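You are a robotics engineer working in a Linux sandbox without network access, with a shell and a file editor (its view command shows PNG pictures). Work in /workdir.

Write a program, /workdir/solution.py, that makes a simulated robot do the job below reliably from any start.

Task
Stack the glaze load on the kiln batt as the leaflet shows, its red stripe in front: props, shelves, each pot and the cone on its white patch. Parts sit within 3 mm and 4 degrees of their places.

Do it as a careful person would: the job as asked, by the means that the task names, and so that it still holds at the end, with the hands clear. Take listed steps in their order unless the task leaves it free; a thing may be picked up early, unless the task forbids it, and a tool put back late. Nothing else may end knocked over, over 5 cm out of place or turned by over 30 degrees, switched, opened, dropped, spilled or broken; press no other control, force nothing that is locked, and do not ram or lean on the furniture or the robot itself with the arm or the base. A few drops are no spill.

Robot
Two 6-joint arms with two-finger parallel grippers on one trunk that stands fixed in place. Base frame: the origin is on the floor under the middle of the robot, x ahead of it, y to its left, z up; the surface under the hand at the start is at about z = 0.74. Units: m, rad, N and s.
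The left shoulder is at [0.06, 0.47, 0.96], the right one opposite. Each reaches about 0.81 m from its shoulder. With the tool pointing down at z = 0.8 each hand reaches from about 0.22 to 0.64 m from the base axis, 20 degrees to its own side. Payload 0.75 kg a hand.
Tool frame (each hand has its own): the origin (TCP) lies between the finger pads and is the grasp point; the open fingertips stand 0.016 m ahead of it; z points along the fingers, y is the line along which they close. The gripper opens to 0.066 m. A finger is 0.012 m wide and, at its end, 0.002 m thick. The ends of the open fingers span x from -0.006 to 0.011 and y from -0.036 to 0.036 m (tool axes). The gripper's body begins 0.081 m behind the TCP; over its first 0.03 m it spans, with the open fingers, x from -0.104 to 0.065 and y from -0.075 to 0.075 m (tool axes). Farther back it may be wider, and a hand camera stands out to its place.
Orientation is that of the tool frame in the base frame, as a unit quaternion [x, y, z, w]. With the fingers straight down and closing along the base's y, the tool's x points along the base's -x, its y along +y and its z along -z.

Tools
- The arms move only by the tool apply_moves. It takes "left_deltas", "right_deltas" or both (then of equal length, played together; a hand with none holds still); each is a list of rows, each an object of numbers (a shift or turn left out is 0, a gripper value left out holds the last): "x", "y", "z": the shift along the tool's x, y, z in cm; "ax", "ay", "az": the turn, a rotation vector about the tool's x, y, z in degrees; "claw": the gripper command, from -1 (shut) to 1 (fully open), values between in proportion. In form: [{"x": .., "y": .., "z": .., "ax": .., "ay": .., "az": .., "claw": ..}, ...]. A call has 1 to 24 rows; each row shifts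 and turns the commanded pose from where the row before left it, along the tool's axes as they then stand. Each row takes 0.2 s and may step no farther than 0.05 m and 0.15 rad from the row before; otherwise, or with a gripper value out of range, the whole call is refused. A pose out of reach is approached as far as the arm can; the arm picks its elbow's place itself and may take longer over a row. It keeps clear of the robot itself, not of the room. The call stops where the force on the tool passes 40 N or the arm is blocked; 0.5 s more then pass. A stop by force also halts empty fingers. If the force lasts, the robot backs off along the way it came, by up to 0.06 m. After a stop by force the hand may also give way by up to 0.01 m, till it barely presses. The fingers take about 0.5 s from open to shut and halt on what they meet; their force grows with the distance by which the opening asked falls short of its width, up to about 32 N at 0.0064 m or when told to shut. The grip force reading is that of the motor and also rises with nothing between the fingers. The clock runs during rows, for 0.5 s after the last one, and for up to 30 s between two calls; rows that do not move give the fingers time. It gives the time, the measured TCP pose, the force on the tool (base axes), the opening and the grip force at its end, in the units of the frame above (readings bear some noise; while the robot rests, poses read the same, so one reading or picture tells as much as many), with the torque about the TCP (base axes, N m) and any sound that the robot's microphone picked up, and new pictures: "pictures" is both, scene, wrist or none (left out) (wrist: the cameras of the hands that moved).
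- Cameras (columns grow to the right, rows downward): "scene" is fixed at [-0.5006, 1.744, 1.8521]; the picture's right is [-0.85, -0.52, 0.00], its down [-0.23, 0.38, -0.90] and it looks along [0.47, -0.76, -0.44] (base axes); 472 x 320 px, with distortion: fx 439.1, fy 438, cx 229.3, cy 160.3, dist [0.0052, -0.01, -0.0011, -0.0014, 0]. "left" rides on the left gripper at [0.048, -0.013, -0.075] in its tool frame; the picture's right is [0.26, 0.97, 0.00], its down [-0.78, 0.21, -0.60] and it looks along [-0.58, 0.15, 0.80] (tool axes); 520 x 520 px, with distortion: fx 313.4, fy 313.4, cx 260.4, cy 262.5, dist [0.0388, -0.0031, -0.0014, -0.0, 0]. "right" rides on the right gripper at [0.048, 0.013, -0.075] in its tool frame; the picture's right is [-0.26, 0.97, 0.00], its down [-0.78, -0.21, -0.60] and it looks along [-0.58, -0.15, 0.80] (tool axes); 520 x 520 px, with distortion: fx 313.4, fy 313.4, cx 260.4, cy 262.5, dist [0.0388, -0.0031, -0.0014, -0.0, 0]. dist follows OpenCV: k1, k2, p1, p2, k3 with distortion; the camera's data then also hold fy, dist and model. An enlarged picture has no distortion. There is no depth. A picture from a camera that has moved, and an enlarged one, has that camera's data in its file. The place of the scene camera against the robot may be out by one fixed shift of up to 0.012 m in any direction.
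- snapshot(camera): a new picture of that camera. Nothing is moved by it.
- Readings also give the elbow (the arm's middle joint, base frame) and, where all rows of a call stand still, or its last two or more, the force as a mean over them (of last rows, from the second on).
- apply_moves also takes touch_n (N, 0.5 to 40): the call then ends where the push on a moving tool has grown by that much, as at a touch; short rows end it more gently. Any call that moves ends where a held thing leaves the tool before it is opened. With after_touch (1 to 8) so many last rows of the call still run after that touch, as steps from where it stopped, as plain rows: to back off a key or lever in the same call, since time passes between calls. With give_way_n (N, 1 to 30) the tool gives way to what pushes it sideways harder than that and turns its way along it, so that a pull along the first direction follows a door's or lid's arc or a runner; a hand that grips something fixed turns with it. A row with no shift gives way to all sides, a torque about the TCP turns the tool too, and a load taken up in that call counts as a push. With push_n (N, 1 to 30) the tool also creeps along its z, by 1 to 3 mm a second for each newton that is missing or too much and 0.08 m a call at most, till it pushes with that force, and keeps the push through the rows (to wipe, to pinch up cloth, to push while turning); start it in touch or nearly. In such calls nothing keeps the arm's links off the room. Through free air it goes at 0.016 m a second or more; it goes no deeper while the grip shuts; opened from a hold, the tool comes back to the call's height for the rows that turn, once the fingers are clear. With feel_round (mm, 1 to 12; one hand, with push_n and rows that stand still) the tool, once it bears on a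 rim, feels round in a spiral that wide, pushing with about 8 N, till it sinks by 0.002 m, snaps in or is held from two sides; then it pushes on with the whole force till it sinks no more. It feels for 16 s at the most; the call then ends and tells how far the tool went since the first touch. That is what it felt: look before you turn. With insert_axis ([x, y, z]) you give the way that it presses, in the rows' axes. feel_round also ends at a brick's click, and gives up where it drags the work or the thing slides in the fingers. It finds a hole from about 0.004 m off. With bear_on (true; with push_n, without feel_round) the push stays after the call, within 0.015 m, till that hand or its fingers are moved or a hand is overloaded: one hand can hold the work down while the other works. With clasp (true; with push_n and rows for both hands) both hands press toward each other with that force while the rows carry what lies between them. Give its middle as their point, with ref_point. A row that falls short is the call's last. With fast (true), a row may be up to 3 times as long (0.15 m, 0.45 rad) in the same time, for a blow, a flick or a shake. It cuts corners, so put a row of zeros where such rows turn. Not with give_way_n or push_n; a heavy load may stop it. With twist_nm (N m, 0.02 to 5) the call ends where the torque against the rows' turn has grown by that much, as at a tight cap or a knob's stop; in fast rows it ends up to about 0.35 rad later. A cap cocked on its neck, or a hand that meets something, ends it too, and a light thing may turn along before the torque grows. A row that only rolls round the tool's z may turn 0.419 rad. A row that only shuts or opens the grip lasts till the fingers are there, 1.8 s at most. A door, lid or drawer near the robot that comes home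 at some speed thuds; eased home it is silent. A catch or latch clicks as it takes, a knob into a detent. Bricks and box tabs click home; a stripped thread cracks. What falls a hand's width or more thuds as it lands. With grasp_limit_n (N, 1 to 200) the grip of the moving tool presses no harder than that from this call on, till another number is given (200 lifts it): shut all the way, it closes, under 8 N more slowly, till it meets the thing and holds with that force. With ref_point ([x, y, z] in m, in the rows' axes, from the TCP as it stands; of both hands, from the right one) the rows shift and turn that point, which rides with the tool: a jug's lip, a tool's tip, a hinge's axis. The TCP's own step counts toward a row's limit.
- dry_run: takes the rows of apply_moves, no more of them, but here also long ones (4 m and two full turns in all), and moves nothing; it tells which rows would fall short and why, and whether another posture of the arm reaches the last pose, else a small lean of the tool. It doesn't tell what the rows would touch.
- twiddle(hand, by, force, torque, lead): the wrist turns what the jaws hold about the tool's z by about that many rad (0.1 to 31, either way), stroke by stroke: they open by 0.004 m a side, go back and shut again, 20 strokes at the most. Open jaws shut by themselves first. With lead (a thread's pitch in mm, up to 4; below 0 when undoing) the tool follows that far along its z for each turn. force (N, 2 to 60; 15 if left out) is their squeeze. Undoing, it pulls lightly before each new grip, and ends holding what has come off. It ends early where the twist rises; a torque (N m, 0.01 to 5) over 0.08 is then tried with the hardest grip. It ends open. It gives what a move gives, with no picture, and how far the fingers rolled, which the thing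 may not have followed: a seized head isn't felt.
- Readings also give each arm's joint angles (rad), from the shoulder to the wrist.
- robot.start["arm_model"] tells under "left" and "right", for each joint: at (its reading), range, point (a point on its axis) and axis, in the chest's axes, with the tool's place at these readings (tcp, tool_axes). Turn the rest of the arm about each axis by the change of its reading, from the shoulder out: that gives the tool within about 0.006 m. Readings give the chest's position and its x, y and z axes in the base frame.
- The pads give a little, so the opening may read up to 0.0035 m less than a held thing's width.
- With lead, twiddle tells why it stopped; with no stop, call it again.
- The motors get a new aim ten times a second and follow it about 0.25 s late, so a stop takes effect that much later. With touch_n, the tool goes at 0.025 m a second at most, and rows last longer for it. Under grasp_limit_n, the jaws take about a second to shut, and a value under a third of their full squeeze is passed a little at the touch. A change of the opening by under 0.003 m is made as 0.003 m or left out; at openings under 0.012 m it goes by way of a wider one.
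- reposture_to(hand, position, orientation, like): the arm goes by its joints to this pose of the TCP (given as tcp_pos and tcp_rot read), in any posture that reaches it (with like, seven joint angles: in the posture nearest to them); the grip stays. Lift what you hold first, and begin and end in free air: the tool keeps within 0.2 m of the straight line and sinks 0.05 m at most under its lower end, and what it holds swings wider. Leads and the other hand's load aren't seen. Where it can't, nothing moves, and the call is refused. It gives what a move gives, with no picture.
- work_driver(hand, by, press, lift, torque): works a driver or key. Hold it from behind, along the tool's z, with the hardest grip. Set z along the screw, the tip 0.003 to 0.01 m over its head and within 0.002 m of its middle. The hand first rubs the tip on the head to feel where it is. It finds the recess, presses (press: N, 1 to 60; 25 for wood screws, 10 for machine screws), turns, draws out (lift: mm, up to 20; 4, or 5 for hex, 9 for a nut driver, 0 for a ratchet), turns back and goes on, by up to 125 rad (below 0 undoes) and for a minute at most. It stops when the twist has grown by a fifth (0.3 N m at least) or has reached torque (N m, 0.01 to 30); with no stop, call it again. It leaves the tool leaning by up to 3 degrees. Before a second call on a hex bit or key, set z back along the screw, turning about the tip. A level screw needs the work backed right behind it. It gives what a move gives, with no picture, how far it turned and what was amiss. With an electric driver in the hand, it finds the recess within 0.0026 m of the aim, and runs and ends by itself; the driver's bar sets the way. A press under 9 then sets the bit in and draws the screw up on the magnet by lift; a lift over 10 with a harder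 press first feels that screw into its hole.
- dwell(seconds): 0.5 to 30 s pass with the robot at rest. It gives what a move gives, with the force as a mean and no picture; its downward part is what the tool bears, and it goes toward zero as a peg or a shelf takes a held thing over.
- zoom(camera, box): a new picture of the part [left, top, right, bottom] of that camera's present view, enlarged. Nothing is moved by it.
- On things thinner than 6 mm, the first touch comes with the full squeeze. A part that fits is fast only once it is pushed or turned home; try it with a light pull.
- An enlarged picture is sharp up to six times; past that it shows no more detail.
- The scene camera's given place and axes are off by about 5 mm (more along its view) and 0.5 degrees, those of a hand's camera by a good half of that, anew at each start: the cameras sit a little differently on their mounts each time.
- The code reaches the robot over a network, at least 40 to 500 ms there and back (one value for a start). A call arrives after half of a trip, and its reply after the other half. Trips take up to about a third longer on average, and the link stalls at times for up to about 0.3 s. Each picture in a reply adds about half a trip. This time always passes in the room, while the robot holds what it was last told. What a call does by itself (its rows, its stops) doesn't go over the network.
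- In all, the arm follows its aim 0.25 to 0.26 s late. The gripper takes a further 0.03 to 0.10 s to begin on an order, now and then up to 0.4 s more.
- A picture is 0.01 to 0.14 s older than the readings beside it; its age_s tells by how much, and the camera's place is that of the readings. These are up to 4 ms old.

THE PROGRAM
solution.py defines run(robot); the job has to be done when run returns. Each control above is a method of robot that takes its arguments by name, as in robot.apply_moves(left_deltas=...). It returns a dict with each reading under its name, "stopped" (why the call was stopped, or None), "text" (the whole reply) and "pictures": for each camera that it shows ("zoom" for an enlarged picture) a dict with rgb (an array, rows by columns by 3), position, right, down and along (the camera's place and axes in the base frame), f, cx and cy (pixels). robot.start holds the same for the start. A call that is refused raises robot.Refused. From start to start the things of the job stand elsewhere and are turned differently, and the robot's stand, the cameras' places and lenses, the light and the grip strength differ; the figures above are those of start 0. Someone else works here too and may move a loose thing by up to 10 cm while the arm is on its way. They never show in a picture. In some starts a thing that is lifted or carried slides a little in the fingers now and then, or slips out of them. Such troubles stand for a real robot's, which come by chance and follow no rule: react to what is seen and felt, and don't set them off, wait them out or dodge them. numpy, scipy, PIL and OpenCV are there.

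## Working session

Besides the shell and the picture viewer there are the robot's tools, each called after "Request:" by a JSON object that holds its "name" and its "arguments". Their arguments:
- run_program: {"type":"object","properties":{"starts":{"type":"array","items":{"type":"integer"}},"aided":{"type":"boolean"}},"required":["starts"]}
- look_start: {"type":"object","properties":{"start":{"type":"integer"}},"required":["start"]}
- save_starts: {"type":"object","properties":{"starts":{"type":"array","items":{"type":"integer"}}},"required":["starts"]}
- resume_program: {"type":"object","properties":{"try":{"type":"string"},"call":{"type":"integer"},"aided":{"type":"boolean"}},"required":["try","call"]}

Start 0 reads:
t: 0.0
left_tcp_pos: [0.3308, 0.1231, 1.0158]
left_tcp_rot: [0.002, 1.0, 0.006, -0.005]
left_wrist_force: [0.3, 0.5, 0.0]
left_torque: [0.01, 0.0, 0.0]
left_gripper_width: 0.066
left_grasp_force: 0.1
left_joint angles: [0.908, 0.293, 0.0, 1.326, 0.0, 1.538, 0.904]
left_elbow: [0.148, 0.3571, 1.2301]
right_tcp_pos: [0.3746, -0.1823, 0.9999]
right_tcp_rot: [-0.002, 1.0, -0.005, -0.007]
right_wrist_force: [0.2, -0.1, 0.2]
right_torque: [-0.01, -0.05, -0.02]
right_gripper_width: 0.066
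right_grasp_force: 0.0
right_joint angles: [0.74, 0.251, 0.0, 1.442, 0.002, 1.466, 0.737]
right_elbow: [0.158, -0.3809, 1.236]
chest position: [0.0, -0.0001, 0.96]
chest axes: [[1.0, 0.0, 0.0], [0.0, 1.0, 0.0], [0.0, 0.0, 1.0]]
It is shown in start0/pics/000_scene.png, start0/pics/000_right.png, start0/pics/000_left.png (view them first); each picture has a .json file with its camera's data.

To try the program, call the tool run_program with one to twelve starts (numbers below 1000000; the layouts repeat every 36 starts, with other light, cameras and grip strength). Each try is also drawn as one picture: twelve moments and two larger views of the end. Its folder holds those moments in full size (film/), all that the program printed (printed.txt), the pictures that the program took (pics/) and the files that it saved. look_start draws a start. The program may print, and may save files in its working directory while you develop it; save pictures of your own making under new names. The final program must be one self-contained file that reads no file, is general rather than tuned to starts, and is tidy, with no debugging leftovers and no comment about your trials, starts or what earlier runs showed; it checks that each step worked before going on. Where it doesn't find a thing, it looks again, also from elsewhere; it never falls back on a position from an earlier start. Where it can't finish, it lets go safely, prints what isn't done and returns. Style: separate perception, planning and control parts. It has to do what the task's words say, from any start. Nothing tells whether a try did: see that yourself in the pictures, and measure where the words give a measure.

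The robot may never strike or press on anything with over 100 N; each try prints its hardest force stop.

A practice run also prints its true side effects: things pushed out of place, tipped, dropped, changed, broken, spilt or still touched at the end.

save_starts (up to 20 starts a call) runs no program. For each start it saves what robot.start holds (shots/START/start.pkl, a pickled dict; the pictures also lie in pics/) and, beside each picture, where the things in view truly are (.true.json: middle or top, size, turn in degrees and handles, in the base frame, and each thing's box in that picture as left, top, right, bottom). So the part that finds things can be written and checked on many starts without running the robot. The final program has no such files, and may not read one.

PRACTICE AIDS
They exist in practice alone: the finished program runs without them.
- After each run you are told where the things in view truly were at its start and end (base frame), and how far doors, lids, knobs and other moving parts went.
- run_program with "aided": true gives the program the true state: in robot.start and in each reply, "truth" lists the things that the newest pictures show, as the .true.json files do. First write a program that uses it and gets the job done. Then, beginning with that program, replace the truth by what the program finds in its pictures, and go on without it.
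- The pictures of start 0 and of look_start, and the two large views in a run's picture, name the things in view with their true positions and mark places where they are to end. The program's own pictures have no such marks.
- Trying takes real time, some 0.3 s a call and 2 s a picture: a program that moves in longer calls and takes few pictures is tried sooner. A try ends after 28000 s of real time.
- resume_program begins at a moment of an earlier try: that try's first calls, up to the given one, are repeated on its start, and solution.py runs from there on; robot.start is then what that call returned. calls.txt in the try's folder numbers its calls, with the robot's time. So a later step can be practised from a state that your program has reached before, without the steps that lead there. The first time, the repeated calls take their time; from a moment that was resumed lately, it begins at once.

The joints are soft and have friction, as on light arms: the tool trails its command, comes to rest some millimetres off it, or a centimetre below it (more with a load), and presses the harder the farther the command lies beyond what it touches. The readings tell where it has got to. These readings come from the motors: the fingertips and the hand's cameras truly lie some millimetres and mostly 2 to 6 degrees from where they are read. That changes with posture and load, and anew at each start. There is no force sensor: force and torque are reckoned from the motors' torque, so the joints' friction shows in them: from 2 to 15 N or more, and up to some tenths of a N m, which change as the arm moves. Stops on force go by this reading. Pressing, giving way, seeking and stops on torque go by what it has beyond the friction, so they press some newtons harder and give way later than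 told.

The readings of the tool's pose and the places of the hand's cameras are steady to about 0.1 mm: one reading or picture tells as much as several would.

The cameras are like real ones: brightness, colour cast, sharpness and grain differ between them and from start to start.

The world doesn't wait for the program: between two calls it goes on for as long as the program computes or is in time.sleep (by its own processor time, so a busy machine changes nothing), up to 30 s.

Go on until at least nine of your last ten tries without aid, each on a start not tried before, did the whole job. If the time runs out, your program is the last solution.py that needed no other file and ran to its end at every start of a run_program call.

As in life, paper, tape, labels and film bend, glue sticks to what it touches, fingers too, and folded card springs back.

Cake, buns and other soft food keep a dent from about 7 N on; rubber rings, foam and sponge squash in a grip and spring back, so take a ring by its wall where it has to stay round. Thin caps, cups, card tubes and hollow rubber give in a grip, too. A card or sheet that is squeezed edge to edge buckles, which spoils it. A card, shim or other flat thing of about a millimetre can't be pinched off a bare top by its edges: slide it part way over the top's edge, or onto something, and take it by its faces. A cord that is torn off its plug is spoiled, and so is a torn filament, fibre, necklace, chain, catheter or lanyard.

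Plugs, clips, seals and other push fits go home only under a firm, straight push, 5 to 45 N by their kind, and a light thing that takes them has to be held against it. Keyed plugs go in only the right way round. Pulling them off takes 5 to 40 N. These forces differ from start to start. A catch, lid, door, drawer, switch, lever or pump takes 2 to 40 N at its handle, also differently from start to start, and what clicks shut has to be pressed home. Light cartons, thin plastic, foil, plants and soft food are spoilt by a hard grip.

```bash
cd /workdir; ls -laR . | head -50; cat start0/pics/*.json; nproc; free -g; python3 -c "import cv2, scipy, numpy; print(cv2.__version__, scipy.__version__, numpy.__version__)"; python3 --version
```

```text
.:
total 16
drwxr-xr-x  4 agent agent 4096 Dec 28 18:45 .
drwxr-xr-x 22 root  root  4096 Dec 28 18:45 ..
drwxr-xr-x  2 agent agent 4096 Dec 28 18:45 pics
drwxr-xr-x  3 agent agent 4096 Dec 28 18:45 start0

./pics:
total 8
drwxr-xr-x 2 agent agent 4096 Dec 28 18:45 .
drwxr-xr-x 4 agent agent 4096 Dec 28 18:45 ..

./start0:
total 12
drwxr-xr-x 3 agent agent 4096 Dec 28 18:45 .
drwxr-xr-x 4 agent agent 4096 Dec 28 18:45 ..
drwxr-xr-x 2 agent agent 4096 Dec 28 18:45 pics

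./start0/pics:
total 1048
drwxr-xr-x 2 agent agent   4096 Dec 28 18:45 .
drwxr-xr-x 3 agent agent   4096 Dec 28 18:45 ..
-rw-r--r-- 1 agent agent    275 Jan  1  1970 000_left.json
-rw-r--r-- 1 agent agent 380363 Jan  1  1970 000_left.png
-rw-r--r-- 1 agent agent    277 Jan  1  1970 000_right.json
-rw-r--r-- 1 agent agent 398629 Jan  1  1970 000_right.png
-rw-r--r-- 1 agent agent    276 Jan  1  1970 000_scene.json
-rw-r--r-- 1 agent agent 270216 Jan  1  1970 000_scene.png
{"position": [0.2841, 0.1099, 1.0911], "right": [-0.2517, 0.9677, 0.0146], "down": [0.7832, 0.1948, 0.5905], "along": [0.5686, 0.1601, -0.8069], "f": 313.4, "cx": 260.4, "cy": 262.5, "fy": 313.4, "dist": [0.0388, -0.0031, -0.0014, -0.0, 0], "model": "radial", "age_s": 0.051}{"position": [0.3276, -0.1687, 1.0745], "right": [0.2535, 0.9672, -0.0142], "down": [0.7848, -0.1971, 0.5875], "along": [0.5656, -0.1601, -0.809], "f": 313.4, "cx": 260.4, "cy": 262.5, "fy": 313.4, "dist": [0.0388, -0.0031, -0.0014, -0.0, 0], "model": "radial", "age_s": 0.025}{"position": [-0.5006, 1.744, 1.8521], "right": [-0.8526, -0.5226, 0.0], "down": [-0.231, 0.3768, -0.8971], "along": [0.4688, -0.7648, -0.4419], "f": 439.1, "cx": 229.3, "cy": 160.3, "fy": 438.0, "dist": [0.0052, -0.01, -0.0011, -0.0014, 0], "model": "radial", "age_s": 0.035}2
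               total        used        free      shared  buff/cache   available
Mem:               3           0           3           0           0           3
Swap:              0           0           0
4.12.0 1.16.1 2.3.5
Python 3.13.15
```

View /workdir/start0/pics/000_scene.png

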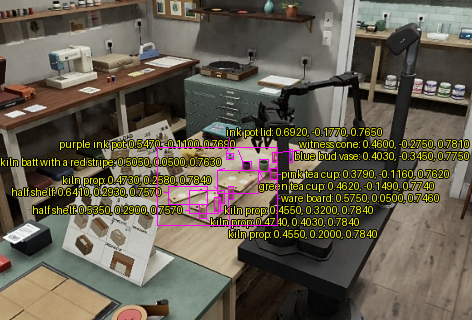

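View /workdir/start0/pics/000_right.png

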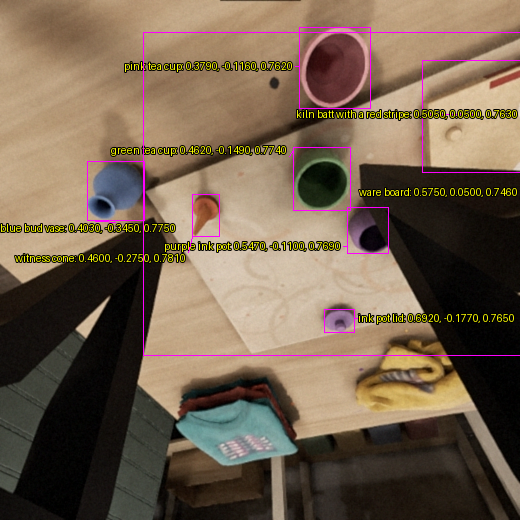

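View /workdir/start0/pics/000_left.png

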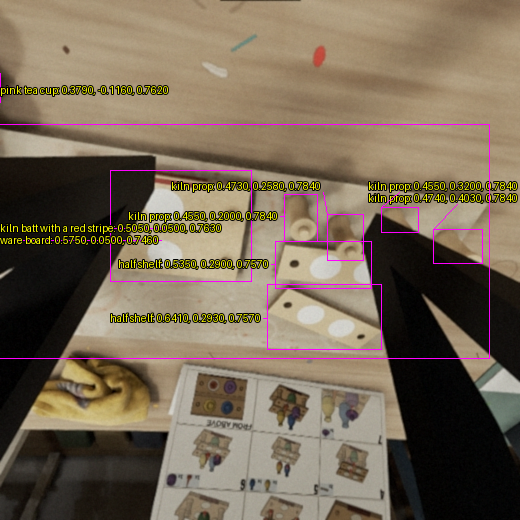

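Request:
{"name": "save_starts", "arguments": {"starts": [0,1,2,3,4,5,6,7,8,9,10,11,12,13,14,15,16,17,18,19]}}

```text
shots/0: start.pkl, pics/000_scene.true.json, pics/000_right.true.json, pics/000_left.true.json
shots/1: start.pkl, pics/000_scene.true.json, pics/000_right.true.json, pics/000_left.true.json
shots/2: start.pkl, pics/000_scene.true.json, pics/000_right.true.json, pics/000_left.true.json
shots/3: start.pkl, pics/000_scene.true.json, pics/000_right.true.json, pics/000_left.true.json
shots/4: start.pkl, pics/000_scene.true.json, pics/000_right.true.json, pics/000_left.true.json
shots/5: start.pkl, pics/000_scene.true.json, pics/000_right.true.json, pics/000_left.true.json
shots/6: start.pkl, pics/000_scene.true.json, pics/000_right.true.json, pics/000_left.true.json
shots/7: start.pkl, pics/000_scene.true.json, pics/000_right.true.json, pics/000_left.true.json
shots/8: start.pkl, pics/000_scene.true.json, pics/000_right.true.json, pics/000_left.true.json
shots/9: start.pkl, pics/000_scene.true.json, pics/000_right.true.json, pics/000_left.true.json
shots/10: start.pkl, pics/000_scene.true.json, pics/000_right.true.json, pics/000_left.true.json
shots/11: start.pkl, pics/000_scene.true.json, pics/000_right.true.json, pics/000_left.true.json
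shots/12: start.pkl, pics/000_scene.true.json, pics/000_right.true.json, pics/000_left.true.json
shots/13: start.pkl, pics/000_scene.true.json, pics/000_right.true.json, pics/000_left.true.json
shots/14: start.pkl, pics/000_scene.true.json, pics/000_right.true.json, pics/000_left.true.json
shots/15: start.pkl, pics/000_scene.true.json, pics/000_right.true.json, pics/000_left.true.json
shots/16: start.pkl, pics/000_scene.true.json, pics/000_right.true.json, pics/000_left.true.json
shots/17: start.pkl, pics/000_scene.true.json, pics/000_right.true.json, pics/000_left.true.json
shots/18: start.pkl, pics/000_scene.true.json, pics/000_right.true.json, pics/000_left.true.json
shots/19: start.pkl, pics/000_scene.true.json, pics/000_right.true.json, pics/000_left.true.json
```

Request:
{"name": "look_start", "arguments": {"start": 1}}

```text
t: 0.0
left_tcp_pos: [0.3718, 0.2778, 1.0004]
left_tcp_rot: [0.002, 1.0, 0.004, -0.006]
left_wrist_force: [0.0, -0.5, 0.5]
left_torque: [0.03, 0.03, -0.02]
left_gripper_width: 0.0659
left_grasp_force: 0.0
left_joint angles: [0.553, 0.051, 0.0, 1.709, 0.0, 1.396, 0.55]
left_elbow: [0.1238, 0.4309, 1.2569]
right_tcp_pos: [0.3492, -0.0437, 0.9621]
right_tcp_rot: [-0.003, 1.0, -0.008, -0.005]
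right_wrist_force: [-0.1, -0.1, 0.7]
right_torque: [0.01, -0.03, 0.02]
right_gripper_width: 0.0659
right_grasp_force: 0.0
right_joint angles: [0.976, 0.602, 0.0, 1.007, 0.0, 1.552, 0.969]
right_elbow: [0.1832, -0.2889, 1.173]
chest position: [0.0001, 0.0, 0.9601]
chest axes: [[1.0, 0.0, 0.0], [0.0, 1.0, 0.0], [0.0, 0.0, 1.0]]
pictures: runs/002_start1/pics/000_scene.png, runs/002_start1/pics/000_right.png, runs/002_start1/pics/000_left.png
```

```bash
cd /workdir; ls shots/0 shots/0/pics runs/*; cat shots/0/pics/000_scene.true.json; echo; python3 -c "
import pickle
s=pickle.load(open('shots/0/start.pkl','rb'))
for k,v in s.items():
    if k=='pictures':
        for c,p in v.items(): print(c,{a:(b if a!='rgb' else b.shape) for a,b in p.items()})
    else: print(k,repr(v))
"
```

```text
runs/002_start1:
pics

shots/0:
pics
start.pkl

shots/0/pics:
000_left.json
000_left.png
000_left.true.json
000_right.json
000_right.png
000_right.true.json
000_scene.json
000_scene.png
000_scene.true.json
{"time_s": 0.0, "things": [{"name": "kiln batt with a red stripe", "centre": [0.505, 0.05, 0.763], "size": [0.186, 0.136, 0.022], "yaw": -90.0, "tilt": 0, "foot_top_z": [0.752, 0.773], "box": [217, 170, 258, 193]}, {"name": "kiln prop", "centre": [0.474, 0.403, 0.784], "size": [0.028, 0.028, 0.064], "yaw": -72.0, "tilt": 0, "foot_top_z": [0.752, 0.815], "box": [199, 204, 206, 218]}, {"name": "kiln prop", "centre": [0.455, 0.32, 0.784], "size": [0.028, 0.028, 0.064], "yaw": -90.0, "tilt": 0, "foot_top_z": [0.752, 0.815], "box": [214, 197, 220, 211]}, {"name": "kiln prop", "centre": [0.473, 0.258, 0.784], "size": [0.028, 0.028, 0.064], "yaw": 67.0, "tilt": 0, "foot_top_z": [0.752, 0.815], "box": [218, 190, 224, 203]}, {"name": "kiln prop", "centre": [0.455, 0.2, 0.784], "size": [0.028, 0.028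, 0.064], "yaw": -90.0, "tilt": 0, "foot_top_z": [0.752, 0.815], "box": [228, 186, 233, 199]}, {"name": "half shelf", "centre": [0.641, 0.293, 0.757], "size": [0.186, 0.056, 0.01], "yaw": -113.0, "tilt": 0, "foot_top_z": [0.752, 0.762], "box": [168, 186, 207, 204]}, {"name": "half shelf", "centre": [0.535, 0.29, 0.757], "size": [0.186, 0.056, 0.01], "yaw": -90.0, "tilt": 0, "foot_top_z": [0.752, 0.762], "box": [189, 190, 218, 213]}, {"name": "pink tea cup", "centre": [0.379, -0.116, 0.762], "size": [0.052, 0.049, 0.044], "yaw": -4.0, "tilt": 0, "foot_top_z": [0.74, 0.784], "box": [270, 168, 277, 179]}, {"name": "green tea cup", "centre": [0.462, -0.149, 0.774], "size": [0.052, 0.049, 0.044], "yaw": -7.0, "tilt": 0, "foot_top_z": [0.752, 0.796], "box": [259, 159, 268, 171]}, {"name": "blue bud vase", "centre": [0.403, -0.345, 0.775], "size": [0.043, 0.043, 0.07], "yaw": -77.0, "tilt": 0, "foot_top_z": [0.74, 0.81], "box": [289, 149, 292, 162]}, {"name": "purple ink pot", "centre": [0.547, -0.11, 0.769], "size": [0.046, 0.045, 0.034], "yaw": -90.0, "tilt": 0, "foot_top_z": [0.752, 0.786], "box": [242, 161, 251, 170]}, {"name": "ink pot lid", "centre": [0.692, -0.177, 0.765], "size": [0.043, 0.043, 0.026], "yaw": -148.0, "tilt": 0, "foot_top_z": [0.752, 0.777], "box": [226, 153, 233, 159]}, {"name": "witness cone", "centre": [0.46, -0.275, 0.781], "size": [0.028, 0.028, 0.058], "yaw": -90.0, "tilt": 0, "foot_top_z": [0.752, 0.81], "box": [272, 152, 277, 162]}, {"name": "ware board", "centre": [0.575, 0.05, 0.746], "size": [0.76, 0.31, 0.012], "yaw": -90.0, "tilt": 0, "foot_top_z": [0.74, 0.752], "box": [157, 147, 277, 225]}]}
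stopped None
text 't: 0.0\nleft_tcp_pos: [0.3308, 0.1231, 1.0158]\nleft_tcp_rot: [0.002, 1.0, 0.006, -0.005]\nleft_wrist_force: [0.3, 0.5, 0.0]\nleft_torque: [0.01, 0.0, 0.0]\nleft_gripper_width: 0.066\nleft_grasp_force: 0.1\nleft_joint angles: [0.908, 0.293, 0.0, 1.326, 0.0, 1.538, 0.904]\nleft_elbow: [0.148, 0.3571, 1.2301]\nright_tcp_pos: [0.3746, -0.1823, 0.9999]\nright_tcp_rot: [-0.002, 1.0, -0.005, -0.007]\nright_wrist_force: [0.2, -0.1, 0.2]\nright_torque: [-0.01, -0.05, -0.02]\nright_gripper_width: 0.066\nright_grasp_force: 0.0\nright_joint angles: [0.74, 0.251, 0.0, 1.442, 0.002, 1.466, 0.737]\nright_elbow: [0.158, -0.3809, 1.236]\nchest position: [0.0, -0.0001, 0.96]\nchest axes: [[1.0, 0.0, 0.0], [0.0, 1.0, 0.0], [0.0, 0.0, 1.0]]'
t 0.0
left_tcp_pos [0.3308, 0.1231, 1.0158]
left_tcp_rot [0.002, 1.0, 0.006, -0.005]
left_wrist_force [0.3, 0.5, 0.0]
left_torque [0.01, 0.0, 0.0]
left_gripper_width 0.066
left_grasp_force 0.1
left_joint angles [0.908, 0.293, 0.0, 1.326, 0.0, 1.538, 0.904]
left_elbow [0.148, 0.3571, 1.2301]
right_tcp_pos [0.3746, -0.1823, 0.9999]
right_tcp_rot [-0.002, 1.0, -0.005, -0.007]
right_wrist_force [0.2, -0.1, 0.2]
right_torque [-0.01, -0.05, -0.02]
right_gripper_width 0.066
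right_grasp_force 0.0
right_joint angles [0.74, 0.251, 0.0, 1.442, 0.002, 1.466, 0.737]
right_elbow [0.158, -0.3809, 1.236]
chest position [0.0, -0.0001, 0.96]
chest axes [[1.0, 0.0, 0.0], [0.0, 1.0, 0.0], [0.0, 0.0, 1.0]]
scene {'position': array([-0.5006,  1.744 ,  1.8521]), 'right': array([-0.8526, -0.5226,  0.    ]), 'down': array([-0.231 ,  0.3768, -0.8971]), 'along': array([ 0.4688, -0.7648, -0.4419]), 'f': 439.1, 'cx': 229.3, 'cy': 160.3, 'fy': 438.0, 'dist': array([ 0.0052, -0.01  , -0.0011, -0.0014,  0.    ]), 'model': 'radial', 'age_s': 0.035, 'rgb': (320, 472, 3)}
right {'position': array([ 0.3276, -0.1687,  1.0745]), 'right': array([ 0.2535,  0.9672, -0.0142]), 'down': array([ 0.7848, -0.1971,  0.5875]), 'along': array([ 0.5656, -0.1601, -0.809 ]), 'f': 313.4, 'cx': 260.4, 'cy': 262.5, 'fy': 313.4, 'dist': array([ 0.0388, -0.0031, -0.0014, -0.    ,  0.    ]), 'model': 'radial', 'age_s': 0.025, 'rgb': (520, 520, 3)}
left {'position': array([0.2841, 0.1099, 1.0911]), 'right': array([-0.2517,  0.9677,  0.0146]), 'down': array([0.7832, 0.1948, 0.5905]), 'along': array([ 0.5686,  0.1601, -0.8069]), 'f': 313.4, 'cx': 260.4, 'cy': 262.5, 'fy': 313.4, 'dist': array([ 0.0388, -0.0031, -0.0014, -0.    ,  0.    ]), 'model': 'radial', 'age_s': 0.051, 'rgb': (520, 520, 3)}
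arm_model {'left': {'at': [0.90792, 0.29269, 0.0, 1.32732, 0.0007, 1.53798, 0.90408], 'range': [[-3.05433, 3.05433], [-1.81514, 1.22173], [0.0, 0.0], [0.03491, 3.10669], [-3.05433, 3.05433], [-1.8326, 2.19911], [-3.05433, 3.05433]], 'point': [[0.06, 0.47, -0.048], [0.06, 0.47, 0.0], [0.06, 0.47, 0.0], [0.1484, 0.3568, 0.2701], [0.2713, 0.1994, 0.2602], [0.3328, 0.1207, 0.2553], [0.3317, 0.122, 0.1506]], 'axis': [[0.0, 0.0, -1.0], [0.7882, 0.6154, 0.0], [0.0, 0.0, 0.0], [0.7882, 0.6154, 0.0], [-0.6147, 0.7872, 0.0491], [0.7882, 0.6155, -0.0007], [0.0106, -0.0124, 0.9999]], 'slides': [False, False, False, False, False, False, False], 'tcp': [0.3307, 0.1231, 0.0556], 'tool_axes': [[-0.9999, 0.003, 0.0098], [0.0031, 0.9999, 0.0124], [-0.0098, 0.0124, -0.9999]]}, 'right': {'at': [0.74054, 0.25098, 0.0, 1.44129, 0.00157, 1.46677, 0.73601], 'range': [[-3.05433, 3.05433], [-1.81514, 1.22173], [0.0, 0.0], [0.03491, 3.10669], [-3.05433, 3.05433], [-1.8326, 2.19911], [-3.05433, 3.05433]], 'point': [[0.06, -0.47, -0.0481], [0.06, -0.47, 0.0], [0.06, -0.47, 0.0], [0.1576, -0.3808, 0.2758], [0.3041, -0.2469, 0.2516], [0.3774, -0.1799, 0.2395], [0.3759, -0.181, 0.1347]], 'axis': [[0.0, 0.0, 1.0], [-0.6747, 0.7381, 0.0], [0.0, 0.0, 0.0], [-0.6747, 0.7381, 0.0], [0.7327, 0.6697, -0.1211], [-0.6746, 0.7382, 0.0016], [-0.014, -0.0106, -0.9998]], 'slides': [False, False, False, False, False, False, False], 'tcp': [0.3746, -0.182, 0.0398], 'tool_axes': [[-0.9999, -0.0036, 0.0132], [-0.0037, 0.9999, -0.0106], [-0.0132, -0.0106, -0.9999]]}}
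```

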